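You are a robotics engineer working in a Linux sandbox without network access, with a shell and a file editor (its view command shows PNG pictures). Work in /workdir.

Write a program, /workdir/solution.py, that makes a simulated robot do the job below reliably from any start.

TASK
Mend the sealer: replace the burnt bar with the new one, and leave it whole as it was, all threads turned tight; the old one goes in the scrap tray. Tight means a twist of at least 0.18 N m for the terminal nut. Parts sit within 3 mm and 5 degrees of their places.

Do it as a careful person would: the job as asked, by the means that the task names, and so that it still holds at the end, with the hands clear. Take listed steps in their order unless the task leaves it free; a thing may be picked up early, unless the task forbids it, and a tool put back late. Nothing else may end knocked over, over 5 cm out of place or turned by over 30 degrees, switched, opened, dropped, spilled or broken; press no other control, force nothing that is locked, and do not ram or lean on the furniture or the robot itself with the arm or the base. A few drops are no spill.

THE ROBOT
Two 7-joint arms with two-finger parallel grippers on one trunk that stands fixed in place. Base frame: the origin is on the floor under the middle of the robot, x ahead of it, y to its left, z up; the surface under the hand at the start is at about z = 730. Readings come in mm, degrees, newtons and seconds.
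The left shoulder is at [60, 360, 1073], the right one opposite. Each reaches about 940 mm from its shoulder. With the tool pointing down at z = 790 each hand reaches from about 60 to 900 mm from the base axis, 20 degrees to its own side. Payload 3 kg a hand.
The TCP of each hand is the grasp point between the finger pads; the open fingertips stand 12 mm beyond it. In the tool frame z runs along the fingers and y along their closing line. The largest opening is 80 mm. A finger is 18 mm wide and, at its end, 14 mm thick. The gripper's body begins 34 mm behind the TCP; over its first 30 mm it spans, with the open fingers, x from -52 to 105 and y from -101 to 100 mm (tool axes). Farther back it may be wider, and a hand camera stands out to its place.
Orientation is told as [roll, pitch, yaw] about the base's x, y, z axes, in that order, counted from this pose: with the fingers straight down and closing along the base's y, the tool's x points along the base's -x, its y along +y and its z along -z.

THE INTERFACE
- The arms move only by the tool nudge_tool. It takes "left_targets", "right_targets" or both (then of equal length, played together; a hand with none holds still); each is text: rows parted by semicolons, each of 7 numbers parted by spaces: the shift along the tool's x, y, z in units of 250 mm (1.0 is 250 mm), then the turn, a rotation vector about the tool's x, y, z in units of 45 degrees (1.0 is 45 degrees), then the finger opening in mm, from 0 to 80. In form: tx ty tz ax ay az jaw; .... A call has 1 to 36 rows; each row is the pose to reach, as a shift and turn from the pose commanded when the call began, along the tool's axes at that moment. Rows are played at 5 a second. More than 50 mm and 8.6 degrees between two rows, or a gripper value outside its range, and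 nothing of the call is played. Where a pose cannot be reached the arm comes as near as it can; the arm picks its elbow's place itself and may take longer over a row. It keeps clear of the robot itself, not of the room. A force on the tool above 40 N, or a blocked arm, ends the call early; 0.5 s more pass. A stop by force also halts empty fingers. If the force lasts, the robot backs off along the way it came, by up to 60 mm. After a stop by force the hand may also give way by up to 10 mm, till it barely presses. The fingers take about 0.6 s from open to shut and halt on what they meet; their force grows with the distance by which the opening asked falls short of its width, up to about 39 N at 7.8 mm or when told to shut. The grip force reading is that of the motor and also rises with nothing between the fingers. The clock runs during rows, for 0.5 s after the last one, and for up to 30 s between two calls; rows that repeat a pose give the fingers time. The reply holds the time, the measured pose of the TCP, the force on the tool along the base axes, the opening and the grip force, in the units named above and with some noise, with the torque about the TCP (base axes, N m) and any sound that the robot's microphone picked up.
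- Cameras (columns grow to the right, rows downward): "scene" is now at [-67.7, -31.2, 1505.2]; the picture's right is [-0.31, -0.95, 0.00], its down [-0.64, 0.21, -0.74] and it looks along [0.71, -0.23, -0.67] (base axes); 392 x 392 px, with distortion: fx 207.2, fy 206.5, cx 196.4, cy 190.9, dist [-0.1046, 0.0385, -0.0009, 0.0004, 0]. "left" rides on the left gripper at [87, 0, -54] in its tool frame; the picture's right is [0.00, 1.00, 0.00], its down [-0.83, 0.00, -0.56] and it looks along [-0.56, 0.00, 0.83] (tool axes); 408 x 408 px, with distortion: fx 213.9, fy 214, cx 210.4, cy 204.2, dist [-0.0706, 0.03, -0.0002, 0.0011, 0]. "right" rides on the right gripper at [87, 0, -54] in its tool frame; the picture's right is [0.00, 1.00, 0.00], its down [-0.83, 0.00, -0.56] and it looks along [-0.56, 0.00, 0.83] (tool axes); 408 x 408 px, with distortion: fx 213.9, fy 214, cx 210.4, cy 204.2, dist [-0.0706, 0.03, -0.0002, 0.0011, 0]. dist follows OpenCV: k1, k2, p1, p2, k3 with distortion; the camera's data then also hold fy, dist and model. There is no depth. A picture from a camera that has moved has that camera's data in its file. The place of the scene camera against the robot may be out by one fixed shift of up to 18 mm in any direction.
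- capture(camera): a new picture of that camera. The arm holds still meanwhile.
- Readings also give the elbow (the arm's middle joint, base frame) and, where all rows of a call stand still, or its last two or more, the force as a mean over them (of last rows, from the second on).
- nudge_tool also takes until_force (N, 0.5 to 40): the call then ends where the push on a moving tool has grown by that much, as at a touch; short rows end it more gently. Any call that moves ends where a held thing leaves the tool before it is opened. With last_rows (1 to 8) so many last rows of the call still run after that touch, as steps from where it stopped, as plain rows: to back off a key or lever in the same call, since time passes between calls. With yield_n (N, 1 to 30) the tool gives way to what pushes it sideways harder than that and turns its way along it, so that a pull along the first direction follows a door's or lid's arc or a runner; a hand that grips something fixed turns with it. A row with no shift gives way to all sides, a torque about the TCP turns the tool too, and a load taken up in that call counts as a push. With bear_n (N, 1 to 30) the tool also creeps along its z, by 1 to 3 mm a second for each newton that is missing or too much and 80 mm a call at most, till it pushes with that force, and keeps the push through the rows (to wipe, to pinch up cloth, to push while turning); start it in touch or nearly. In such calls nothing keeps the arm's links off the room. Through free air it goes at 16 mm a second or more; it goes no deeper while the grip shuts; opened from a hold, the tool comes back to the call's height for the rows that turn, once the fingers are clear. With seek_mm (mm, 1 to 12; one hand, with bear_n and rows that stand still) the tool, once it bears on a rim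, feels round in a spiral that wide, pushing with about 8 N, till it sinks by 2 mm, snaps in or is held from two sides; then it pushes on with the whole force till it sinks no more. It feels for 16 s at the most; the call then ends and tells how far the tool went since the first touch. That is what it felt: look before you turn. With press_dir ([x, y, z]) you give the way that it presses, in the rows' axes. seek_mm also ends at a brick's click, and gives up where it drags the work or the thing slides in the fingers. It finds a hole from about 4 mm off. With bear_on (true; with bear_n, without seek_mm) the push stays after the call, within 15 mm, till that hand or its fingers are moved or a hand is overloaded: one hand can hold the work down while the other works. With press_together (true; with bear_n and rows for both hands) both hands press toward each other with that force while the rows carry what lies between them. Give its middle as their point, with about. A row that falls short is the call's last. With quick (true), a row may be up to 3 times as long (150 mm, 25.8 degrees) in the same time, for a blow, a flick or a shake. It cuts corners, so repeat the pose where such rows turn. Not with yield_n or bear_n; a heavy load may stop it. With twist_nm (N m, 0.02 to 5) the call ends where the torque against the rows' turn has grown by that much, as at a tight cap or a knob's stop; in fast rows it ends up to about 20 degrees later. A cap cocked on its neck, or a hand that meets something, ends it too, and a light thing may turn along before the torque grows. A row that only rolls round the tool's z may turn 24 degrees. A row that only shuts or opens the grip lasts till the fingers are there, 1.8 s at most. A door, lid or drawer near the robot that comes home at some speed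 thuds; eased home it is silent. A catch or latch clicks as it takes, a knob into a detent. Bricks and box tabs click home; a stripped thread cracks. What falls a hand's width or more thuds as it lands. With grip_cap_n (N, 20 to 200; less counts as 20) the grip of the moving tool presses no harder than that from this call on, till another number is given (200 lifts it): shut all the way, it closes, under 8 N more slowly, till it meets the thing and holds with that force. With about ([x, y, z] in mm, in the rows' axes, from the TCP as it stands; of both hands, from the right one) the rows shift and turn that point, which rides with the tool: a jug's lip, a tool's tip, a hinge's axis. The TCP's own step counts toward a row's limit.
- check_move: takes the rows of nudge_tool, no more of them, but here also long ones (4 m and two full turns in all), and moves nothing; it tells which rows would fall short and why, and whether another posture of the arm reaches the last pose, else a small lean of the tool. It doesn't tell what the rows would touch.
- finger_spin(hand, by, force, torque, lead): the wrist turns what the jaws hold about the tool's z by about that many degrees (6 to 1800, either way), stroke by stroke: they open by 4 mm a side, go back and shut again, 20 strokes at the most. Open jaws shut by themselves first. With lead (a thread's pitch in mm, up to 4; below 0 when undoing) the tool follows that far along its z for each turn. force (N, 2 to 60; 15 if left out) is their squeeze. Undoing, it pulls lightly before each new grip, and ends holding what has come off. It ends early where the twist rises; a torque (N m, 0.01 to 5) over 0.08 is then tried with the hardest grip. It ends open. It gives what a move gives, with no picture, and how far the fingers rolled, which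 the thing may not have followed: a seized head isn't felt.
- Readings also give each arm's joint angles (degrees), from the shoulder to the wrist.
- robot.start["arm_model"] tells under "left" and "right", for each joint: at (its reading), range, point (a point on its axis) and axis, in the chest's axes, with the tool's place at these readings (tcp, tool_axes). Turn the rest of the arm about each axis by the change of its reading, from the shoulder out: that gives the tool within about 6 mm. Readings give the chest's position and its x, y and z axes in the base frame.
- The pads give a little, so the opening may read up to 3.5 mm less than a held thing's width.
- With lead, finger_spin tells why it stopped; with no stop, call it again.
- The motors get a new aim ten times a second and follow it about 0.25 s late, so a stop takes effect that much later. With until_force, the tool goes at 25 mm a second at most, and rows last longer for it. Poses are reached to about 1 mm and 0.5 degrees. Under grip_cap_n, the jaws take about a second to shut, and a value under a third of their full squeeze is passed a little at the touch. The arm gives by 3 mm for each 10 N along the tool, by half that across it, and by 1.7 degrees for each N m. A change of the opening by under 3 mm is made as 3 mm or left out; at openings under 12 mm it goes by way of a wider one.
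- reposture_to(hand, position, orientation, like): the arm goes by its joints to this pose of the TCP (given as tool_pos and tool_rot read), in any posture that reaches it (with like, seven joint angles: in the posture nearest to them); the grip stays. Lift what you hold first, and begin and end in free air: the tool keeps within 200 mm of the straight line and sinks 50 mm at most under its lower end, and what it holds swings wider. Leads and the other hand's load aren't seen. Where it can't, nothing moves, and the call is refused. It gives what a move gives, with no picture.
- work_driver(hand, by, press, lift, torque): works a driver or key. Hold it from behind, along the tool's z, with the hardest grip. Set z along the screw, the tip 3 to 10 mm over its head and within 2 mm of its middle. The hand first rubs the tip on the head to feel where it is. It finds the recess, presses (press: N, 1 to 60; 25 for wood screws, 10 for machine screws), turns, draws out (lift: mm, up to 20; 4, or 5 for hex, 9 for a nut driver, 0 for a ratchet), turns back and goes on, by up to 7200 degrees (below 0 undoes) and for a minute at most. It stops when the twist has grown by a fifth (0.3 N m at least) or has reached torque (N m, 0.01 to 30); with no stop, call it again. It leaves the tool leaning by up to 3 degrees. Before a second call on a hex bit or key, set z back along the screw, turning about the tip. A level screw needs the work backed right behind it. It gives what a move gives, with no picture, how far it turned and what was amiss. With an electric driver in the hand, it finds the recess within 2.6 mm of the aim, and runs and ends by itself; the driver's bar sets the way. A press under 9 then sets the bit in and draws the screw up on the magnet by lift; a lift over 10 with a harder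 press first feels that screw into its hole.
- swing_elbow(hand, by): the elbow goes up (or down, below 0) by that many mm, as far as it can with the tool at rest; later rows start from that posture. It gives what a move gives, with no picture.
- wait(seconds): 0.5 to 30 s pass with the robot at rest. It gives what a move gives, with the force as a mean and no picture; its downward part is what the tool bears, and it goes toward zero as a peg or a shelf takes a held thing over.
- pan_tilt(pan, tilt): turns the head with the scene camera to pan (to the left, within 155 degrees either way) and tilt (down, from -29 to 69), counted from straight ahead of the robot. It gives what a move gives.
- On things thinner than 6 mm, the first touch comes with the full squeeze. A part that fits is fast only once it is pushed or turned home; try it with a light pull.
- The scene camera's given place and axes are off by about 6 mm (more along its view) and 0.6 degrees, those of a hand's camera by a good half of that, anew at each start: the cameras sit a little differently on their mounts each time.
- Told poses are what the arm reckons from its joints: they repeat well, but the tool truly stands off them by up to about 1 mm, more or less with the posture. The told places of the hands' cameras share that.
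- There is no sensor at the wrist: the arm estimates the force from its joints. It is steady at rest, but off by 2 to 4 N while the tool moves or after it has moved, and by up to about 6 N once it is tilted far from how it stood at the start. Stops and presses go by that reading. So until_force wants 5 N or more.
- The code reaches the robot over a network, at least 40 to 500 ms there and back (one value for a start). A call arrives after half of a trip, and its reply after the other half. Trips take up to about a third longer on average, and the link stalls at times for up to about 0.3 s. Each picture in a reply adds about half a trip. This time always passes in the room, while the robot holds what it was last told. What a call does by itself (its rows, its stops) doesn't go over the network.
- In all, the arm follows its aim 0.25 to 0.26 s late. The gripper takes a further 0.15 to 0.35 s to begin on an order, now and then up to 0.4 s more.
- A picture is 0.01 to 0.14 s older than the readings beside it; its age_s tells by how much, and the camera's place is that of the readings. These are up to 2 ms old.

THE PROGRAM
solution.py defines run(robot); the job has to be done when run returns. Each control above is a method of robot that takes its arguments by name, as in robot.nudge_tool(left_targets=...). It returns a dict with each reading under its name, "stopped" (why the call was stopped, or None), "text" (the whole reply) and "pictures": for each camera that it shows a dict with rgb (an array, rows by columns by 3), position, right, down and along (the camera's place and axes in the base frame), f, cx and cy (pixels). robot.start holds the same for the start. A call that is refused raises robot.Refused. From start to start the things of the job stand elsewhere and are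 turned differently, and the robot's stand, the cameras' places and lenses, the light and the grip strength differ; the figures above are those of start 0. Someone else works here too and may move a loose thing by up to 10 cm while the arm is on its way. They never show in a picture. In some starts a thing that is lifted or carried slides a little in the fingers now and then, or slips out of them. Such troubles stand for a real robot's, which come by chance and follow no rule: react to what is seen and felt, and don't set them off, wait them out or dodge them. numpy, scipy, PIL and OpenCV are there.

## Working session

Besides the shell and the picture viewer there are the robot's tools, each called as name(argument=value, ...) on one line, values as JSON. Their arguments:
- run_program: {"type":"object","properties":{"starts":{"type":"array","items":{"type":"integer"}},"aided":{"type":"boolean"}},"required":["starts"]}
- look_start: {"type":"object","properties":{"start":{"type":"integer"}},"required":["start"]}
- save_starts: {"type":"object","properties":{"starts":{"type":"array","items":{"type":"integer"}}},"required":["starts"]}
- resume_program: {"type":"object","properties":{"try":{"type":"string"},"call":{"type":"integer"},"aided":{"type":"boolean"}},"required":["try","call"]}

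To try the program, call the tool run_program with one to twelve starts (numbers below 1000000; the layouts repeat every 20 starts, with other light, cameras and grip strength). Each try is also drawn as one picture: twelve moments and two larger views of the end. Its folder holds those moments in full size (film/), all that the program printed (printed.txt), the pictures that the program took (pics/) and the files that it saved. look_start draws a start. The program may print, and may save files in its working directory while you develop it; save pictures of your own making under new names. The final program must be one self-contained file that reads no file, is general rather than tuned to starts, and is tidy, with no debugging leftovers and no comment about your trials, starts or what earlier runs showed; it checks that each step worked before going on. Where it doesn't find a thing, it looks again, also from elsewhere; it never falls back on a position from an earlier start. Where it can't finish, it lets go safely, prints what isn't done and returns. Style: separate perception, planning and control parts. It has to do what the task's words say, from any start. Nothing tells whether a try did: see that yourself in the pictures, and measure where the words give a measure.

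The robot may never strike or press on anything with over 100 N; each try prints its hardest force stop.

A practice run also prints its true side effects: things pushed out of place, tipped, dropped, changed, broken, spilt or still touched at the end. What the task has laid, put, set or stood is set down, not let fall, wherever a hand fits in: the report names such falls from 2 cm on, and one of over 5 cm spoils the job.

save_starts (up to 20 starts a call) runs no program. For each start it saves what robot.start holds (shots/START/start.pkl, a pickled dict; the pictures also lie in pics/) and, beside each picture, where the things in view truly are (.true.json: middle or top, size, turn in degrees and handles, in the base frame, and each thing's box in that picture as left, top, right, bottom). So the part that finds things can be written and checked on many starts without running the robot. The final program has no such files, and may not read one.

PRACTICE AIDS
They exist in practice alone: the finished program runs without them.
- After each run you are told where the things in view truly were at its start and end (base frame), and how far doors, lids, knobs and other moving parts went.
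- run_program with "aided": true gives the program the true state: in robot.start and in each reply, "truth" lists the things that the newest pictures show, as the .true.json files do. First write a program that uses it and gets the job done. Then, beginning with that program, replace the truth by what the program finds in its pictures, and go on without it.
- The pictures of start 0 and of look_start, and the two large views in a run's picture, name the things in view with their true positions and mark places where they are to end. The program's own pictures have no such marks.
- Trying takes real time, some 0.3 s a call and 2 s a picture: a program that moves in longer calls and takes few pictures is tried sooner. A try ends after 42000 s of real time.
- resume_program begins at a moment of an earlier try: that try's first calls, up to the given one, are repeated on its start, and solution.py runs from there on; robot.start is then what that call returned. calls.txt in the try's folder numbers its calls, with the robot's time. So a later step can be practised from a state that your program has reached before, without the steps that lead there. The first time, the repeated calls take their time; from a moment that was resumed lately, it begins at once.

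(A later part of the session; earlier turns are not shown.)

```bash
cd /workdir; cat src/d_plan.py src/e_ctrl.py
```

```text
# ============================================================================ planning

def yaw_range(place):
    """The yaws that the right wrist can take over a place."""
    bearing = heading(place[:2] - SHOULDER)
    return bearing - 113, bearing + 195


def hand_at(place, yaw, roll=0.0, pitch=0.0):
    return Pose(place, hand_axes(yaw, roll, pitch))


def hand_angles(tool):
    """Yaw, roll and pitch of a tool pose, the yaw counted the way the wrist winds."""
    roll, pitch, yaw = Rotation.from_matrix(tool.axes @ FINGERS_DOWN).as_euler('xyz', degrees=True)
    return np.array([wrap(yaw, about=np.mean(yaw_range(tool.place))), roll, pitch])


def line(start, goal, step, angle_step):
    """Evenly spaced tool poses from just after `start` to `goal`."""
    first, last = hand_angles(start), hand_angles(goal)
    count = int(np.ceil(max(np.linalg.norm(goal.place - start.place) / step,
                            np.linalg.norm(last - first) / angle_step, 1) - 1e-6))
    return [hand_at(start.place + t * (goal.place - start.place), *(first + t * (last - first)))
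            for t in np.linspace(0, 1, count + 1)[1:]]


def box_surface(low, high, spacing):
    steps = [np.linspace(a, b, int(np.ceil((b - a) / spacing)) + 1) for a, b in zip(low, high)]
    grid = np.stack(np.meshgrid(*steps, indexing='ij'), -1).reshape(-1, 3)
    return grid[(np.isclose(grid, low) | np.isclose(grid, high)).any(1)]


HAND_BODY = np.vstack([box_surface(*part) for part in (
    ((-20, -102, -60), (20, 102, -34), 8), ((-32, -104, -150), (32, 104, -60), 16), ((-54, -18, -84), (-20, 18, -44), 9),
    ((74, -18, -84), (92, 18, -46), 9), ((32, -18, -105), (108, 18, -57), 12), ((-62, -62, -330), (62, 62, -105), 22))])
BAR_SHAPE = box_surface((-BAR_LENGTH / 2, -BAR_WIDTH / 2, -BAR_HEIGHT), (BAR_LENGTH / 2, BAR_WIDTH / 2, 0), 8)
SHAPES = {OLD_BAR: BAR_SHAPE, NEW_BAR: BAR_SHAPE, NUTS[0]: NUT_SHAPE, NUTS[1]: NUT_SHAPE}


def finger_points(opening):
    pad = box_surface((-9, opening / 2, -12), (9, opening / 2 + 14, FINGERTIP), 6)
    link = box_surface((-11, opening / 2 + 4, -34), (11, opening / 2 + 24, -20), 8)
    finger = np.vstack([pad, link])
    return np.vstack([finger, finger * [1, -1, 1]])


Grip = collections.namedtuple('Grip', 'tool width opening')
NUT_PITCHES, BAR_ROLLS = range(-30, 49, 6), range(-28, 29, 4)


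def top_face(bar):
    """The frame on whichever long face of a bar is up, and the width of that face."""
    turns = [bar.turned([angle, 0, 0], (0, 0, -BAR_HEIGHT / 2)) for angle in (0, 90, 180, 270)]
    k = int(np.argmax([frame.axes[2, 2] for frame in turns]))
    return (turns[k].backed((BAR_HEIGHT - BAR_WIDTH) / 2), BAR_HEIGHT) if k % 2 else (turns[k], BAR_WIDTH)


def bar_grips(bar):
    """Grips on a loose bar, the most upright and central first."""
    face, width = top_face(bar)
    choices = itertools.product(BAR_ROLLS[1:-1], range(-105, 106, 15), (1.0, 3.5, 6.0), (0, 180), (16, 7))
    for roll, offset, height, yaw, slack in sorted(
            choices, key=lambda c: abs(c[0]) + 0.3 * abs(c[1]) + 1.4 * c[2] + 0.05 * c[3] - 0.6 * c[4]):
        yield Grip(face @ hand_at([offset, 0, height], yaw, roll), width, width + slack)


def nut_grips(nut, facing):
    """Grips on a loose nut, first the plainest of those from which leaning the hand turns it most upright."""
    def cost(choice):
        yaw, pitch, rise, slack = choice
        upright = max((hand_axes(0, 0, lean) @ hand_axes(yaw, 0, pitch).T @ axis)[2] for lean in NUT_PITCHES)
        return 0.02 * abs(wrap(yaw - facing)) + 0.1 * abs(pitch) + 0.6 * rise - 0.4 * slack - 60 * upright
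    axis, rim = nut.axes[:, 2], nut.to_outer([0, 0, -RIM_HEIGHT / 2])
    floor = nut.to_outer(NUT_SHAPE)[:, 2].min()
    on_side = abs(axis[2]) < 0.7
    yaws = heading(axis) + np.arange(0, 360, 90) if on_side else facing + np.arange(0, 360, 15)
    for yaw, pitch, rise, slack in sorted(itertools.product(yaws, NUT_PITCHES[:11], (0, 3, 5), (17, 7)), key=cost):
        axes = hand_axes(yaw, 0, pitch)
        width = NUT_HEIGHT if abs(axes[:, 1] @ axis) > 0.7 else NUT_WIDTH
        height = max(rim[2] + 4, floor + 2 - (finger_points(width) @ axes[2]).min())
        yield Grip(Pose(at_height(rim, height + rise), axes), width, width + slack)


def box(frame, low, high):
    low, high = np.array(low, float), np.array(high, float)
    return frame @ Pose((low + high) / 2, np.eye(3)), (high - low) / 2


def distances(boxes, points):
    """Each point's distance (columns) from each box (rows); below zero inside it."""
    beyond = np.array([abs(frame.to_inner(points)) - half for frame, half in boxes])
    return np.linalg.norm(np.maximum(beyond, 0), axis=-1) + np.minimum(beyond.max(-1), 0)


class Bench:
    """What is known of the things on the table, and the room that they leave."""

    def __init__(self):
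        self.table = TABLE_ROUGHLY
        self.sealer = self.tray = self.rest = None
        self.mounted = {OLD_BAR, *NUTS}
        self.loose = {}

    def stud(self, k, height=NUT_TOP):
        """A point on the axis of the inner (0) or outer (1) stud, so high over the table."""
        return self.sealer.to_outer([(k - 0.5) * STUD_SPACING, 0, height - BED_TOP])

    @property
    def front(self):
        """The level direction from the sealer toward the robot."""
        side = self.sealer.axes[:, 1]
        return -side * np.sign(side @ self.sealer.place)

    def aligned(self, frame):
        """The frame of a long thing, turned end for end if need be, so that it points the sealer's way."""
        return frame if frame.axes[:, 0] @ self.sealer.axes[:, 0] > 0 else frame.turned([0, 0, 180])

    def in_tray(self, name):
        """Whether a loose part lies on the tray's floor."""
        if name not in self.loose:
            return False
        x, y, z = self.tray.to_inner(self.loose[name].to_outer(SHAPES[name])).T
        return abs(x).max() < TRAY_LENGTH / 2 + 2 and abs(y).max() < TRAY_WIDTH / 2 + 2 and z.mean() < -4

    def _sealer_boxes(self):
        """The sealer with what is mounted on it, its raised press arm, and the leaflet that leans behind it."""
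        frame, bar = self.sealer, BAR_HEIGHT * bool(self.mounted & {OLD_BAR, NEW_BAR})
        press_arm = frame @ Pose([-175, 0, 40], turn([0, -10, 0]))
        leaflet = Pose(at_height(frame.place - 50 * self.front, self.table), spin(heading(-self.front)) @ turn([0, 36, 0]))
        boxes = [box(frame, (-202, -42, -BED_TOP), (130, 42, -4)), box(frame, (-110, -49, -50), (-70, 49, -18)),
                 box(frame, (-120, -16, -4), (120, 16, 0)), box(frame, (-115, -12, 0), (115, 12, bar)),
                 box(frame, (-202, -24, -4), (-154, 24, 52)), box(press_arm, (-25, -20, 0), (20, 20, 270)),
                 box(leaflet, (0, -380, 0), (40, 600, 330))]
        for nut, x in zip(NUTS, (-STUD_SPACING / 2, STUD_SPACING / 2)):
            radius, top = (14, NUT_TOP + THREAD_LENGTH) if nut in self.mounted else (3, STUD_TOP)
            boxes.append(box(frame, (x - radius, -radius, 0), (x + radius, radius, top - BED_TOP)))
        return boxes

    def boxes(self, without=None):
        """All things on the table as boxes, but for one loose part."""
        boxes = self._sealer_boxes() if self.sealer else []
        if self.tray:
            x, y, z, wall = TRAY_LENGTH / 2, TRAY_WIDTH / 2, -TRAY_RIM, TRAY_WALL
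            boxes += [box(self.tray, low, high) for low, high in (
                ((-x, -y, z), (x, y, z + TRAY_FLOOR)), ((-x, -y, z), (wall - x, y, 0)), ((x - wall, -y, z), (x, y, 0)),
                ((-x, -y, z), (x, wall - y, 0)), ((-x, y - wall, z), (x, y, 0)))]
        if self.rest:
            boxes += [box(self.rest, (-80, -8, -REST_HEIGHT), (80, 8, 0))]
            boxes += [box(self.rest, (x - 10, -23, -REST_HEIGHT), (x + 10, 23, 0)) for x in (-70, 70)]
        return boxes + [box(frame, SHAPES[name].min(0), SHAPES[name].max(0))
                        for name, frame in self.loose.items() if name != without]

    def solids(self, without=None):
        return self.boxes(without) + [box(Pose(self.table * UP, np.eye(3)), (250, -2000, -50), (2000, 2000, 0))]

    def room(self, tools, points, without=None):
        """The least distance that points fixed to the tool keep from all things at these poses."""
        solids = self.solids(without)
        return min(distances(solids, tool.to_outer(points)).min() for tool in tools)

    def route(self, start, goal, points, margin):
        """Corner poses of the shortest way over and round all things, or None.

        A thing that is nearer than the margin at an end of the way may be as near close to that end.
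        """
        solids = self.solids()
        gaps = [distances(solids, end.to_outer(points)).min(1) - 0.5 for end in (start, goal)]
        low, back = max(start.place[2], goal.place[2]), self.front if self.sealer else -np.eye(3)[0]
        ways = [[goal]]
        for rise, out, late in itertools.product((0, 8, 20, 40, 70, 110, 160), (0, 50, 110, 190), (0, 1)):
            first, last = (Pose(at_height(end.place, low + rise), end.axes) for end in (start, goal))
            corner = Pose((last if late else first).place + out * back, (first if late else last).axes)
            ways.append([first, last, goal] if not out else
                        [first, first.shifted(out * back), corner, last.shifted(out * back), last, goal])

        def length(way):
            return sum(np.linalg.norm(b.place - a.place) for a, b in zip([start] + way, way))

        def free(pose):
            need = np.minimum(*(gap + 0.12 * apart(pose.place, end.place) for gap, end in zip(gaps, (start, goal))))
            return (distances(solids, pose.to_outer(points)).min(1) >= np.minimum(need, margin)).all()
        for way in sorted(ways, key=length):
            if all(free(pose) for a, b in zip([start] + way, way) for pose in line(a, b, 8, 6)):
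                return way
        return None

    def free_spots(self, near):
        """Places on the table in front of the sealer, nearest first."""
        spots = [at_height(self.sealer.place + along * self.sealer.axes[:, 0] + out * self.front, self.table)
                 for along in range(-240, 171, 10) for out in range(90, 341, 10)]
        return sorted((spot for spot in spots if spot[0] > 330), key=lambda spot: apart(spot, near))

    def grip(self, name, frame):
        """The best grip that the hand has room for, on a part that lies at a frame, or None."""
        for grip in nut_grips(frame, heading(-self.front)) if name in NUTS else bar_grips(frame):
            way = [grip.tool.backed(distance) for distance in (0, 12, 30)]
            lowest, highest = yaw_range(grip.tool.place)
            if (lowest < hand_angles(grip.tool)[0] < highest and self.room(way, finger_points(grip.opening), name) > 1.2
                    and self.room(way, HAND_BODY, name) > 4):
                return grip
        return None

    def parking(self, name, in_hand, opening, near):
        """The hand's pose that sets a held part on the open table, as nearly upright as the hand can lean."""
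        def lowest(lean, points):
            return (points @ hand_axes(0, *lean)[2]).min()
        shape, boxes = in_hand.to_outer(SHAPES[name]), self.boxes()
        tips = np.vstack([shape, finger_points(opening)])
        leans = [(0, pitch) for pitch in NUT_PITCHES] if name in NUTS else [(roll, 0) for roll in BAR_ROLLS]
        lean = max((lean for lean in leans if lowest(lean, HAND_BODY) > lowest(lean, tips) + 4),
                   key=lambda lean: (hand_axes(0, *lean) @ in_hand.axes)[2, 2] - 0.001 * np.hypot(*lean))
        yaw = heading(-self.front) if name in NUTS and lean[1] < 10 else self.sealer.yaw
        axes = hand_axes(yaw, *lean)
        for gap in (34, 24, 14):
            for spot in self.free_spots(near):
                tool = Pose(at_height(spot - axes @ shape.mean(0), self.table - lowest(lean, tips)), axes)
                if distances(boxes, tool.to_outer(shape)).min() > gap and distances(boxes, tool.to_outer(HAND_BODY)).min() > 9:
                    return tool
        raise Failed(f'there is no free place for the {name}')

    def tray_release(self, in_hand):
        """The most upright hand pose that lays the held bar on the tray's floor and has room, or None."""
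        choices = itertools.product((0, -4, 4, -8, 8, -12, 12, -16, 16, -20, 20, -25, 25), (0, -10, 10), (0, -4, 4))
        for roll, along, across in sorted(choices, key=lambda c: abs(c[0]) + 0.4 * abs(c[1]) + abs(c[2])):
            bar = self.tray @ Pose([along, across, 0], turn([roll, 0, 0]))
            tool = bar @ in_hand.inverse()
            lowest = min(bar.to_outer(BAR_SHAPE)[:, 2].min(), tool.to_outer(finger_points(BAR_WIDTH))[:, 2].min())
            tool = tool.raised(self.table + TRAY_FLOOR - lowest)
            way = [tool.raised(rise) for rise in (4, 15, 40)]
            if self.room(way, HAND_BODY) > 7 and self.room(way, finger_points(BAR_WIDTH)) > 3:
                return tool
        return None

    def stroke_range(self, k):
        """The yaws between which the hand can swing over a stud: the press arm hems in the inner one."""
        facing = heading(-self.front)
        if k == 1:
            return facing - 60, facing + 60
        lowest, highest = yaw_range(self.stud(k))
        toward_hinge = wrap(self.sealer.yaw + 180, about=facing)
        return max(lowest, toward_hinge - 22), min(highest, toward_hinge + 38)

    def nut_yaw(self, k):
        """The hand's yaw for lifting a nut off a stud and for setting it on."""
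        yaws = self.stroke_range(k)
        return np.mean(yaws) if k == 1 else yaws[1]


# ============================================================================ control

TWIST_STEP, FIRM_TWIST = 5.0, 0.28


class Arm:
    """One arm: its readings, and moves to poses given in the base frame."""

    def __init__(self, robot, side):
        self.robot, self.side, self.reply = robot, side, robot.start
        self.aim, self.opening = self.pose, 80.0
        self.load = self.in_hand = None

    def read(self, name):
        return self.reply[f'{self.side}_{name}']

    @property
    def pose(self):
        roll, pitch, yaw = self.read('tool_rot')
        return hand_at(self.read('tool_pos'), yaw, roll, pitch)

    @property
    def width(self):
        return self.read('width')

    def note(self, reply):
        self.reply = reply
        if self.load and (self.width < 5 or 'left the tool' in (reply['stopped'] or '')):
            name, self.load = self.load, None
            raise Setback(f'the {name} slipped out of the fingers')

    def play(self, rows, **options):
        """Play rows of (tool pose, opening). Tells whether they ran to their end."""
        for first in range(0, len(rows), 36):
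            part, back = rows[first:first + 36], self.aim.inverse()
            steps = [(back @ pose, opening) for pose, opening in part]
            text = '; '.join(' '.join(f'{value:.5f}' for value in (*step.place / 250, *turn_vector(step.axes) / 45, opening))
                             for step, opening in steps)
            self.reply = reply = self.robot.nudge_tool(**{f'{self.side}_targets': text}, **options)
            self._follow([self.aim] + [pose for pose, _ in part], reply['stopped'])
            self.opening = part[-1][1]
            self.note(reply)
            if reply['stopped']:
                return False
        return True

    def _follow(self, path, stopped):
        """Keep track of the commanded pose. After a stop it lies on the path, as far as the tool got."""
        def gap(pose):
            step = pose.inverse() @ now
            return np.concatenate([step.place, turn_vector(step.axes)])
        now = self.pose
        self.aim = path[-1]
        if stopped:
            self.aim = min((pose for a, b in zip(path, path[1:]) for pose in [a] + line(a, b, 0.2, 0.5)),
                           key=lambda pose: np.linalg.norm(gap(pose)))
        error = gap(self.aim)
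        if np.linalg.norm(error[:3]) > 4 or np.linalg.norm(error[3:]) > 2.5:
            self.aim = now
        elif not stopped and np.linalg.norm(self.read('force')) < 4:
            self.aim = self.aim.varied(0.4 * error)

    def move(self, *corners, opening=None, step=12.0, **options):
        """Go straight from corner to corner, pausing at each. Tells whether the tool got there."""
        opening = self.opening if opening is None else opening
        poses = [pose for a, b in zip((self.aim,) + corners, corners) for pose in line(a, b, step, 8.0) + [b]]
        return self.play([(pose, opening) for pose in poses[:-1]], **options)

    def feel(self, goal, step=4.0, force=8.0):
        """Go to a pose slowly. Tells whether a touch ended the move."""
        return not self.move(goal, step=step, until_force=force)

    def approach(self, goal, tolerance=0.3):
        """Go to a pose slowly, touching nothing, and trim until the measured place agrees with it."""
        if self.feel(goal):
            raise Setback('the hand touched something where it expected room')
        for _ in range(4):
            if apart(self.pose.place, goal.place) > tolerance:
                self.move(goal)

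    def set_opening(self, opening):
        self.load = None
        self.play([(self.aim, opening)] * 2)

    def grip(self, name, frame, width):
        """Shut the fingers on a part of that width, which is thought to stand at a frame."""
        self.set_opening(0.0)
        if not width - 3.5 < self.width < width + 3:
            raise Setback(f'the fingers missed the {name}')
        self.load, self.in_hand = name, self.pose.inverse() @ frame

    def strokes(self, centre, yaws, count, feed):
        """Turn a nut by gripping, swinging from one yaw to the other, opening and swinging back."""
        rows, now = [], self.aim
        for k in range(count):
            ready = hand_at(centre + k * feed * UP, yaws[0])
            rows += [(now, 35.0)] + [(pose, 35.0) for pose in line(Pose(ready.place, now.axes), ready, 1, 23)]
            now = hand_at(ready.place + feed * UP, yaws[1])
            rows += [(ready, 0.0)] + [(pose, 0.0) for pose in line(ready, now, 1, 23)]
        self.load = None
        if not self.play(rows):
            raise Setback('the hand was stopped while it turned a nut')

    def tighten(self, centre, yaws, most):
        """Turn a nut in small steps till the twist, read at rest, has grown enough. Tells whether it has."""
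        twists, steps = [], np.arange(yaws[0] - TWIST_STEP, yaws[1], -TWIST_STEP)
        while len(twists) * TWIST_STEP < most:
            self.strokes(centre, (yaws[0], yaws[0]), 1, 0.0)
            for yaw in steps:
                self.play([(hand_at(centre, yaw), 0.0)])
                twists.append(self.read('ft_torque')[2])
                if len(twists) > 3 and np.mean(twists[-3:]) > min(np.median(twists[:-3]), 0.2) + FIRM_TWIST:
                    log('tight', len(twists), np.median(twists), np.std(twists[:-6]), np.max(twists[:-6] or [0]), np.array(twists[-8:]))  #dbg
                    return True
        log('not tight', np.array(twists[-30:]))  #dbg
        return False


class Hand:
    """An arm with its camera, moving among the things on the bench."""

    def __init__(self, robot, bench, side):
        self.robot, self.bench, self.arm = robot, bench, Arm(robot, side)
        self.correction, self.mounts = NO_CHANGE, []

    def _load_points(self):
        return self.arm.in_hand.to_outer(SHAPES[self.arm.load])

    def travel(self, goal, opening=None):
        """Go to a pose by a free way. Empty fingers take the given opening."""
        arm, bench = self.arm, self.bench
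        if opening is not None and not arm.load:
            arm.opening = opening
        points = [HAND_BODY, finger_points(max(arm.width, arm.opening))] + ([self._load_points()] if arm.load else [])
        way = bench.route(arm.aim, goal, np.vstack(points), 12.0) or bench.route(arm.aim, goal, np.vstack(points), 5.0)
        if way is None:
            raise Setback('there is no free way for the hand')
        high = min(arm.aim.place[2], goal.place[2]) > bench.table + 240
        if not arm.move(*way, step=25.0 if high else 12.0):
            raise Setback('the hand met something on its way')

    def look(self, stand=None, opening=None):
        """A view from the hand's camera, taken where it is or after going to a stand."""
        if stand is not None:
            self.travel(stand, opening)
        picture = self.robot.capture(camera=self.arm.side)['pictures'][self.arm.side]
        told = camera_pose(picture)
        self.mounts.append(self.arm.pose.inverse() @ told)
        return View(picture, self.correction, told @ mean_pose(self.mounts).inverse(), self.arm.width)

    def look_past_load(self, stand):
        view = self.look(stand, 80.0)
        if self.arm.load:
            view.hide(view.tool.to_outer(self._load_points() * [1, 1.25, 1]))
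        return view

    def take(self, name, grip):
        """Grip a loose part and lift it clear."""
        arm, bench = self.arm, self.bench
        self.travel(grip.tool.backed(28), grip.opening)
        arm.approach(grip.tool, 0.6)
        arm.grip(name, bench.loose[name], grip.width)
        del bench.loose[name]
        arm.move(arm.aim.raised(12))

    def set_down(self, tool, opening, early):
        """Lower the held part till it rests, let go and draw back. It may rest so much earlier than planned."""
        arm = self.arm
        self.travel(tool.raised(early + 8))
        touched = arm.feel(tool.raised(-3), step=1.5, force=6.0)
        log('set down', arm.load, touched, arm.pose.place - tool.place)  #dbg
        if arm.pose.place[2] > tool.place[2] + early:
            raise Setback(f'something is in the way of the {arm.load}')
        self.bench.loose[arm.load] = arm.pose @ arm.in_hand
        arm.set_opening(opening)
        arm.move(arm.aim.backed(16), arm.aim.backed(16).raised(14))

    def park(self):
        """Set the held part down on the open table."""
        arm = self.arm
        opening = arm.width + (17 if arm.load in NUTS else 14)
        self.set_down(self.bench.parking(arm.load, arm.in_hand, opening, arm.aim.place), opening, 7)
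```

```bash
cd /workdir; cat src/f_job.py; cat dev/build.sh dev/edit.py dev/common.py
```

```text
# ============================================================================ the job

# Stands for looking over the bench, round by round: along the sealer, in front of it, yaw, pitch.
SURVEY_ROUNDS = (((-130, 170, 0, 10), (110, 170, 0, 10), (0, 70, 0, 25)),
                 ((-260, 210, 15, 10), (-40, 280, 0, 15), (220, 200, -10, 10)),
                 ((-60, 130, 40, 20), (60, 130, -40, 20), (-80, 220, 0, 30)))
LEFT_ASIDE = hand_at([420, 330, 1080], 0)
# Where a hole is tried on its stud, one place after the other, counted from where the stud was seen.
TRIAL_OFFSETS = np.array([(0, 0, 0), (0, 0, 0), (1, 0, 0), (-1, 0, 0), (0, 1, 0), (0, -1, 0)])


class Surveyor:
    """Moves the camera to find things, and notes them on the bench."""

    def __init__(self, hand):
        self.hand, self.arm, self.bench = hand, hand.arm, hand.bench

    def over_sealer(self, along, height, yaw, out=0.0, pitch=0.0):
        """A hand pose over the sealer's middle line, or so far out in front. Yaw 0 faces the sealer."""
        bench = self.bench
        place = bench.sealer.to_outer([along, 0, height - BED_TOP]) + out * bench.front
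        return hand_at(place, heading(-bench.front) + yaw, 0, pitch)

    def find_sealer(self):
        bench = self.bench
        scene = View(self.hand.robot.capture(camera='scene')['pictures']['scene'])
        blue = find_blue(scene, bench.table, (620, -100), 450)
        stands = [(x, y) for x in (450, 380) for y in (-180, -330, -30)]
        if blue is not None:
            stands = [(blue[0] - back, blue[1] + aside) for back, aside in ((175, 10), (175, 60), (220, -30))] + stands
        for x, y in stands:
            view = self.hand.look(hand_at((x, y, bench.table + 300), 0), 80.0)
            sealer = find_sealer_by_nuts(view, bench.table, (x + 150, y))
            if sealer:
                bench.sealer = sealer
                return
        raise Failed('the sealer with its two nuts was not found')

    def calibrate(self):
        """Look at the nuts from several sides and touch one: gives the camera's mount and the sealer's frame."""
        hand, arm, bench, sightings = self.hand, self.arm, self.bench, []

        def sight(along, rise, yaw, *nuts):
            view = hand.look(self.over_sealer(along, NUT_TOP + rise, yaw), 60.0)
            sightings.extend((k, edges) for k in nuts for edges in [sight_ring(view, bench.stud(k))] if edges)

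        def adjust(least):
            if len(sightings) < least:
                raise Setback('the nuts were not seen well enough')
            correction, centres, share = calibrate(sightings, [bench.stud(0), bench.stud(1)])
            log('calibrated', len(sightings), share, apart(*centres), correction.place, sealer_between(*centres).place, sealer_between(*centres).yaw)  #dbg
            if share < 0.7:
                raise Setback('the views of the nuts do not agree')
            hand.correction, bench.sealer = correction, sealer_between(*centres)

        sight(0, 80, 0, 0, 1)
        adjust(2)
        sight(100, 35, 0, 1)
        sight(-13, 45, 90, 0)
        sight(100, 35, 90, 1)
        adjust(4)
        arm.set_opening(0.0)
        on_nut = self.over_sealer(100, NUT_TOP + FINGERTIP, 90)
        if arm.feel(on_nut.raised(10)) or not arm.feel(on_nut.raised(-10), step=1.0, force=6.0):
            raise Setback('the nut was not felt where it was seen')
        rise = arm.pose.place[2] - on_nut.place[2]
        bench.table, bench.sealer = bench.table + rise, bench.sealer.raised(rise)
        arm.move(arm.aim.raised(10))
        arm.set_opening(60.0)
        sight(100, 5, 90, 1)
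        sight(100, 5, -30, 1)
        sight(13, 45, -80, 1)
        sight(-100, 5, -75, 0)
        adjust(6)

    def measure_sealer(self):
        """Measure the sealer's frame afresh, from close above both ends of its bed."""
        bench = self.bench
        views = [self.hand.look(self.over_sealer(along, BED_TOP + 62, yaw), 60.0) for along, yaw in ((25, -85), (-25, 90))]
        frame = fit_bed(views, bench.sealer) or fit_bed(views, find_sealer_by_bed(views, bench.sealer) or bench.sealer)
        if frame is None:
            raise Setback('the bed of the sealer was not seen')
        bench.sealer = frame

    def sight_nut(self, k):
        """The centre of the ring of the nut on a stud, from both ends of the hand's swing there."""
        hand, arm, bench = self.hand, self.arm, self.bench
        place = bench.stud(k, NUT_TOP + THREAD_LENGTH + 4)
        yaws = sorted(bench.stroke_range(k), key=lambda yaw: abs(yaw - hand_angles(arm.aim)[0]))
        if apart(arm.aim.place, place) > 5:
            hand.travel(hand_at(place + 18 * UP, yaws[0]), NUT_OPENING)
        views = []
        for yaw in yaws:
            arm.opening = NUT_OPENING
            if arm.feel(hand_at(place, yaw)):
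                raise Setback('the hand touched something over the stud')
            views.append(hand.look())
        centre = locate_ring(views, bench.stud(k, NUT_TOP + THREAD_LENGTH / 2))
        log('nut on stud', k, centre is not None and centre - bench.stud(k))  #dbg
        if centre is None or apart(centre, place) > 7:
            raise Setback(f'the {NUTS[k]} was not seen on its stud')
        return centre

    def survey(self):
        """Look over the bench, from more and more sides, till all things are found."""
        views, height = [], 170 if self.arm.load else 290
        for stands in SURVEY_ROUNDS:
            views += [self.hand.look_past_load(self.over_sealer(along, height, yaw, out, pitch))
                      for along, out, yaw, pitch in stands]
            missing = self._note_things(views)
            if not missing:
                return
        raise Failed(f'not found: {", ".join(missing)}')

    def _note_things(self, views):
        """Note where the views show the things. Gives the names of those that they don't show."""
        bench, missing = self.bench, []
        sealer = find_sealer_by_bed(views, bench.sealer)
        log('sealer by bed', sealer and (sealer.place - bench.sealer.place, sealer.yaw))  #dbg
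        if sealer and apart(sealer.place, bench.sealer.place) > 20:
            bench.sealer = sealer
        middle = bench.sealer.place + 150 * bench.front
        tray = find_tray(views, bench.table, middle, 450)
        if tray is None:
            missing.append('scrap tray')
        else:
            bench.tray = bench.aligned(tray)
        for name in {OLD_BAR, NEW_BAR} - bench.mounted - {self.arm.load}:
            frame = find_bar(views, name, bench.table, middle, 400)
            if frame is None:
                missing.append(name)
                continue
            bench.loose[name] = frame
            if name == NEW_BAR and bench.rest is None:
                bench.rest = Pose(at_height(frame.place, bench.table + REST_HEIGHT), spin(frame.yaw))
        rings = [place for _, place in TopView(views, 'brass', bench.table + NUT_HEIGHT, middle, 330, 1.5).spots(RING_RADIUS, 2, 0.3)]
        log('rings', rings)  #dbg
        for name in set(NUTS) - bench.mounted - {self.arm.load}:
            if name not in bench.loose:
                missing.append(name)
        return missing


class Job:
    """The steps of the repair. Each can be begun again from whatever state a setback has left."""

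    def __init__(self, robot):
        self.bench = Bench()
        self.hand, self.helper = Hand(robot, self.bench, 'right'), Hand(robot, self.bench, 'left')
        self.arm, self.surveyor = self.hand.arm, Surveyor(self.hand)
        self.seats, self.tight = {}, set()

    # ---- loose parts

    def turn_over(self):
        """Pass the held bar to the left hand, which takes it from the other side and so lays it down turned over."""
        right, left, bench = self.arm, self.helper.arm, self.bench
        middle = bench.sealer.to_outer([110, 0, 150]) + 220 * bench.front
        self.hand.travel(hand_at(middle, 0))
        try:
            right.move(hand_at(middle, 0, 90))
            bar = right.pose @ right.in_hand
            bar = bar if bar.axes[0, 0] > 0 else bar.turned([0, 0, 180])
            held_at = bar.to_inner(right.pose.place)[0]
            tool = bar @ hand_at([0 if abs(held_at) > 30 else held_at - np.copysign(30, held_at), 0, 1], 0)
            left.move(tool.backed(150), tool.backed(35), opening=BAR_OPENING, step=25.0)
            left.approach(tool, 0.6)
            left.grip(right.load, bar, BAR_WIDTH)
        finally:
            if left.load or not right.load:
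                right.set_opening(60.0)
            right.move(right.aim.backed(80), hand_at(middle + [0, -200, 60], 0))
            left.move(hand_at(middle + [0, 100, 0], 0))
        self.helper.park()
        self.helper.travel(LEFT_ASIDE)

    def fetch_nut(self, name):
        arm, bench = self.arm, self.bench
        nut = bench.loose[name]
        view = self.hand.look(hand_at(nut.place + 28 * UP, 0), NUT_OPENING)
        centre = next((fit_ring(view, ring, 0) for ring in find_rings(view, nut.place[2], nut.place, 25)), None)
        if centre is None:
            raise Setback(f'the {name} is not where it was')
        bench.loose[name] = Pose(centre, np.eye(3))
        self.hand.take(name, bench.grip(name, bench.loose[name]))

    def fetch_bar(self, name):
        arm, bench = self.arm, self.bench
        bar = bench.loose[name]
        if abs(wrap(bar.yaw - bench.sealer.yaw)) > 90:
            bar = bar.varied([0, 0, 0, 0, 0, 180])
        view = self.hand.look(bench.grip(name, bar).tool.raised(40), BAR_OPENING)
        bar, share = fit_tape([view], name, bar, [4, 4, 2, 2, 1, 2], (16, 8, 4, 3))
        bench.loose[name] = bar
        self.hand.take(name, bench.grip(name, bar))

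    # ---- taking apart

    def unscrew(self, k):
        """Turn a nut off its stud and lift it."""
        arm, bench = self.arm, self.bench
        yaws = bench.stroke_range(k)
        feed = PITCH * (yaws[1] - yaws[0]) / 360
        top = self.surveyor.sight_nut(k)
        free = self.seats.setdefault(k, top[2]) + THREAD_LENGTH
        arm.approach(hand_at(top - 0.5 * UP, hand_angles(arm.aim)[0]))
        arm.strokes(top - 0.5 * UP, yaws, int(np.ceil((max(free - top[2], 0) + 0.7) / feed)), feed)
        arm.set_opening(NUT_OPENING)
        top = self.surveyor.sight_nut(k)
        yaw = bench.nut_yaw(k)
        arm.approach(hand_at(top - UP, yaw))
        arm.grip(NUTS[k], Pose(top, spin(yaw)), NUT_WIDTH)
        bench.mounted.remove(NUTS[k])
        if arm.feel(arm.aim.raised(14), step=2.0, force=6.0):
            arm.set_opening(NUT_OPENING)
            bench.mounted.add(NUTS[k])
            raise Setback(f'the {NUTS[k]} is not off its thread')

    def take_off_nut(self, k):
        if NUTS[k] in self.bench.mounted:
            self.unscrew(k)
        if self.arm.load:
            self.hand.park()

    def lift_old_bar(self):
        arm, bench = self.arm, self.bench
        self.surveyor.measure_sealer()
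        bar = bench.sealer.raised(BAR_HEIGHT)
        tool = bar @ hand_at(3.8 * UP, 0)
        self.hand.travel(tool.raised(25), BAR_OPENING)
        arm.approach(tool)
        arm.grip(OLD_BAR, bar, BAR_WIDTH)
        bench.mounted.remove(OLD_BAR)
        if arm.feel(tool.raised(31), step=3.0, force=10.0):
            arm.feel(tool, step=2.0)
            arm.set_opening(BAR_OPENING)
            bench.mounted.add(OLD_BAR)
            raise Setback('the burnt bar is stuck on the studs')

    def lay_in_tray(self):
        arm, bench = self.arm, self.bench
        toward_robot = np.sign(bench.tray.axes[:, 1] @ bench.front)
        view = self.hand.look_past_load(bench.tray @ hand_at([-60, 85 * toward_robot, 70], 0))
        tray = fit_tray([view], bench.tray)
        if tray is None:
            raise Setback('the scrap tray is not where it was')
        bench.tray = tray
        tool = bench.tray_release(arm.in_hand)
        if tool is None:
            raise Failed('the hand has no room over the scrap tray')
        self.hand.set_down(tool, arm.width + 8, 13)

    def scrap_old_bar(self):
        bench = self.bench
        if OLD_BAR in bench.mounted:
            self.lift_old_bar()
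        elif bench.in_tray(OLD_BAR):
            return
        elif not self.arm.load:
            self.fetch_bar(OLD_BAR)
        self.lay_in_tray()
        self.surveyor.survey()
        if not bench.in_tray(OLD_BAR):
            raise Setback('the burnt bar does not lie in the scrap tray')

    # ---- putting together

    def see_bar_in_hand(self):
        """Measure how the new bar sits between the fingers. Gives the angle by which it has tipped."""
        view, before = self.hand.look(), self.arm.in_hand
        frame, share = fit_tape([view], NEW_BAR, view.tool @ before, [4, 1, 3, 3, 4, 1], (24, 10, 4, 3))
        log('bar in hand', view.tool.to_inner(frame.place), turn_vector(FINGERS_DOWN @ view.tool.axes.T @ frame.axes), share)  #dbg
        if share < 0.7:
            self.arm.move(self.arm.aim.raised(15))
            self.hand.park()
            raise Setback('the new bar was not seen well between the fingers')
        self.arm.in_hand = view.tool.inverse() @ frame
        return (before.inverse() @ self.arm.in_hand).tilt

    def thread_bar_on_studs(self):
        """Bring both holes of the held bar over the studs. Gives the hand's pose that would seat it."""
        arm, seat, depth = self.arm, self.bench.sealer.raised(BAR_HEIGHT), STUD_TOP - BED_TOP
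        self.see_bar_in_hand()
        self.hand.travel(seat.raised(depth + 10) @ arm.in_hand.inverse())
        for offset in TRIAL_OFFSETS:
            self.see_bar_in_hand()
            tool = seat.shifted(offset) @ arm.in_hand.inverse()
            arm.move(tool.raised(depth + 5))
            arm.approach(tool.raised(depth + 2))
            touched = arm.feel(tool.raised(depth - 5), step=1.0, force=6.0)
            log('bar try', offset, touched, seat.to_inner((arm.pose @ arm.in_hand).place))  #dbg
            if not touched and self.see_bar_in_hand() < 1.0:
                return tool
            arm.move(tool.raised(depth + 8))
        self.hand.park()
        raise Setback('the new bar did not go on the studs')

    def fit_new_bar(self):
        arm, bench = self.arm, self.bench
        if NEW_BAR not in bench.mounted:
            if not arm.load:
                self.surveyor.measure_sealer()
                self.fetch_bar(NEW_BAR)
            tool = self.thread_bar_on_studs()
            arm.feel(tool.raised(-2), step=1.5, force=9.0)
            log('seated', arm.pose.place - tool.place)  #dbg
            arm.set_opening(BAR_OPENING)
            bench.mounted.add(NEW_BAR)
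            arm.move(tool.raised(35))
        seat = bench.sealer.raised(BAR_HEIGHT)
        view = self.hand.look(seat.raised(40) @ hand_at(0 * UP, 0), 60.0)
        frame, share = fit_tape([view], NEW_BAR, seat, [2, 2, 4, 0, 3, 1], (12, 6, 3))
        log('lies', seat.to_inner(frame.place), frame.tilt, share)  #dbg
        if share < 0.6 or np.linalg.norm(frame.place - seat.place) > 3 or frame.tilt > 1.5:
            bench.mounted.remove(NEW_BAR)
            raise Setback('the new bar does not lie flat on the bed')

    def set_nut_on_stud(self, k):
        arm, bench = self.arm, self.bench
        on_tip = Pose(bench.stud(k, STUD_TOP + NUT_HEIGHT), spin(bench.nut_yaw(k)))
        view = self.hand.look(on_tip.raised(10) @ arm.in_hand.inverse())
        expected = (view.tool @ arm.in_hand).place
        centre = next((fit_ring(view, ring, 3) for ring in find_rings(view, expected[2], expected, 15)), None)
        log('nut in hand', arm.in_hand.place, centre is not None and view.tool.to_inner(centre))  #dbg
        if centre is not None:
            arm.in_hand = Pose(view.tool.to_inner(centre), arm.in_hand.axes)
            for offset in TRIAL_OFFSETS:
                tool = on_tip.shifted(offset) @ arm.in_hand.inverse()
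                arm.approach(tool.raised(2.5))
                arm.feel(tool.raised(-10), step=1.0, force=6.0)
                log('peck', offset, arm.pose.place - tool.place)  #dbg
                if arm.pose.place[2] < tool.place[2] - 4:
                    arm.set_opening(NUT_OPENING)
                    bench.mounted.add(NUTS[k])
                    return
                arm.move(tool.raised(5))
            arm.move(tool.raised(12))
        self.hand.park()
        raise Setback(f'the {NUTS[k]} did not go on its stud')

    def screw_down(self, k):
        arm = self.arm
        yaws = self.bench.stroke_range(k)[::-1]
        feed, last = PITCH * (yaws[0] - yaws[1]) / 360, np.inf
        while True:
            top = self.surveyor.sight_nut(k)
            count = int(min(top[2] - self.seats[k] - 0.8, 3.0) / feed)
            if top[2] > last:
                raise Setback(f'the {NUTS[k]} does not go down its thread')
            arm.approach(hand_at(top - 0.5 * UP, hand_angles(arm.aim)[0]))
            if count < 1:
                break
            arm.strokes(top - 0.5 * UP, yaws, count, -feed)
            arm.set_opening(NUT_OPENING)
            last = top[2] - count * feed + 1.5
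        firm = arm.tighten(top - UP, yaws, 2.2 * 360)
        arm.set_opening(NUT_OPENING)
        if not firm or abs(self.surveyor.sight_nut(k)[2] - self.seats[k]) > 1.2:
            raise Setback(f'the {NUTS[k]} is not tight')
        self.tight.add(k)
        arm.move(arm.aim.raised(18))

    def fit_nut(self, k):
        if NUTS[k] not in self.bench.mounted:
            if not self.arm.load:
                self.surveyor.measure_sealer()
                self.fetch_nut(NUTS[k])
            self.set_nut_on_stud(k)
        self.screw_down(k)

    # ---- the whole

    def get_ready(self):
        self.surveyor.find_sealer()
        self.surveyor.calibrate()
        self.surveyor.measure_sealer()  #dbg
        self.surveyor.survey()

    def clear_hand(self):
        """Rise out of whatever the hand is in."""
        arm = self.arm
        if not arm.load:
            arm.set_opening(max(arm.width, NUT_OPENING))
        arm.feel(arm.aim.raised(25), force=12.0)

    def attempt(self, step, *arguments, tries=6):
        """Do a step. After a setback, look over the bench and take the step up again."""
        for number in range(tries):
            try:
                if number:
                    self.clear_hand()
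                    if self.bench.tray:
                        self.surveyor.survey()
                return step(*arguments)
            except Setback as setback:
                print(f'Setback: {setback}.')
        raise Failed('trying again did not help')

    def mend(self):
        self.helper.arm.move(LEFT_ASIDE, step=30.0)
        self.attempt(self.get_ready)
        for k in (0, 1):
            self.attempt(self.take_off_nut, k)
        self.attempt(self.scrap_old_bar)
        self.attempt(self.fit_new_bar)
        for k in (1, 0):
            self.attempt(self.fit_nut, k)
        self.surveyor.survey()


def run(robot):
    Job(robot).mend()
#!/bin/bash
# build.sh final | dev [extra files]
cd /workdir
if [ "$1" = final ]; then cat src/[a-g]_*.py | grep -v '#dbg$' > solution.py; else shift; cat src/[a-g]_*.py dev/shim.py "$@" > solution.py; fi
python3 -m py_compile solution.py && wc -l solution.py; python3 -m pyflakes solution.py 2>/dev/null
def edit(p, *pairs):
    p='/workdir/src/'+p; s=open(p).read()
    for a,b in pairs:
        if isinstance(a,tuple):
            assert s.count(a[0])==1,(p,a,s.count(a[0]))
            i=s.index(a[0]); j=s.index(a[1],i) if a[1] else len(s); s=s[:i]+b+s[j:]
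        else:
            assert s.count(a)==1,(p,a,s.count(a)); s=s.replace(a,b)
    open(p,'w').write(s)
import sys; sys.path.insert(0,'/workdir/dev')
from data import *
log=lambda *a: None
for f in sorted(glob.glob('/workdir/src/[a-d]_*.py')): exec(compile(open(f).read(),f,'exec'))
np.set_printoptions(precision=2,suppress=True,linewidth=170)
def V(s,n,corr=NO_CHANGE,run='012',op=80):
    d=load(s,n,run); v=View(d['pic'],corr,Pose(d['p'],d['R']),op); v.rgb=d['pic']['rgb']; return v
def draw(v,name,outline,pose,sc=2,reach=2):
    im=cv2.resize((255*(v.rgb/255.)**.7).astype(np.uint8),None,fx=sc,fy=sc,interpolation=cv2.INTER_CUBIC)
    im[cv2.resize(v.maps['clear'],None,fx=sc,fy=sc)<.5,2]=160
    e=Edges(v,name,outline,pose,reach); m=e.misfit(pose)
    for p in v.project(pose.to_outer(outline(pose.to_inner(v.camera.place))[0])): cv2.circle(im,tuple(((p+.5)*sc-.5).round().astype(int).tolist()),1,(255,0,0),-1)
    for p,r in zip(e.pixels,m): cv2.circle(im,tuple(((p+.5)*sc-.5).round().astype(int).tolist()),1,(0,255,0) if abs(r)<1 else (255,255,0),-1)
    return im
def C(run,n):
    d=pickle.load(open(f'/workdir/runs/{run}/c{n:03d}.pkl','rb'))
    corr=Pose(*d['corr']) if d['corr'] else NO_CHANGE
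    hand=d['pic']['rgb'].shape[0]>400
    v=View(d['pic'],corr,Pose(d['p'],d['R']) if hand else None,d['w']); v.rgb=d['pic']['rgb']; v.d=d; v.table=d['table']; v.S=Pose(*d['sealer']) if d['sealer'] else None; v.who=d['who']
    return v
def caps(run): return sorted(int(os.path.basename(f)[1:-4]) for f in glob.glob(f'/workdir/runs/{run}/c[0-9]*.pkl'))
```

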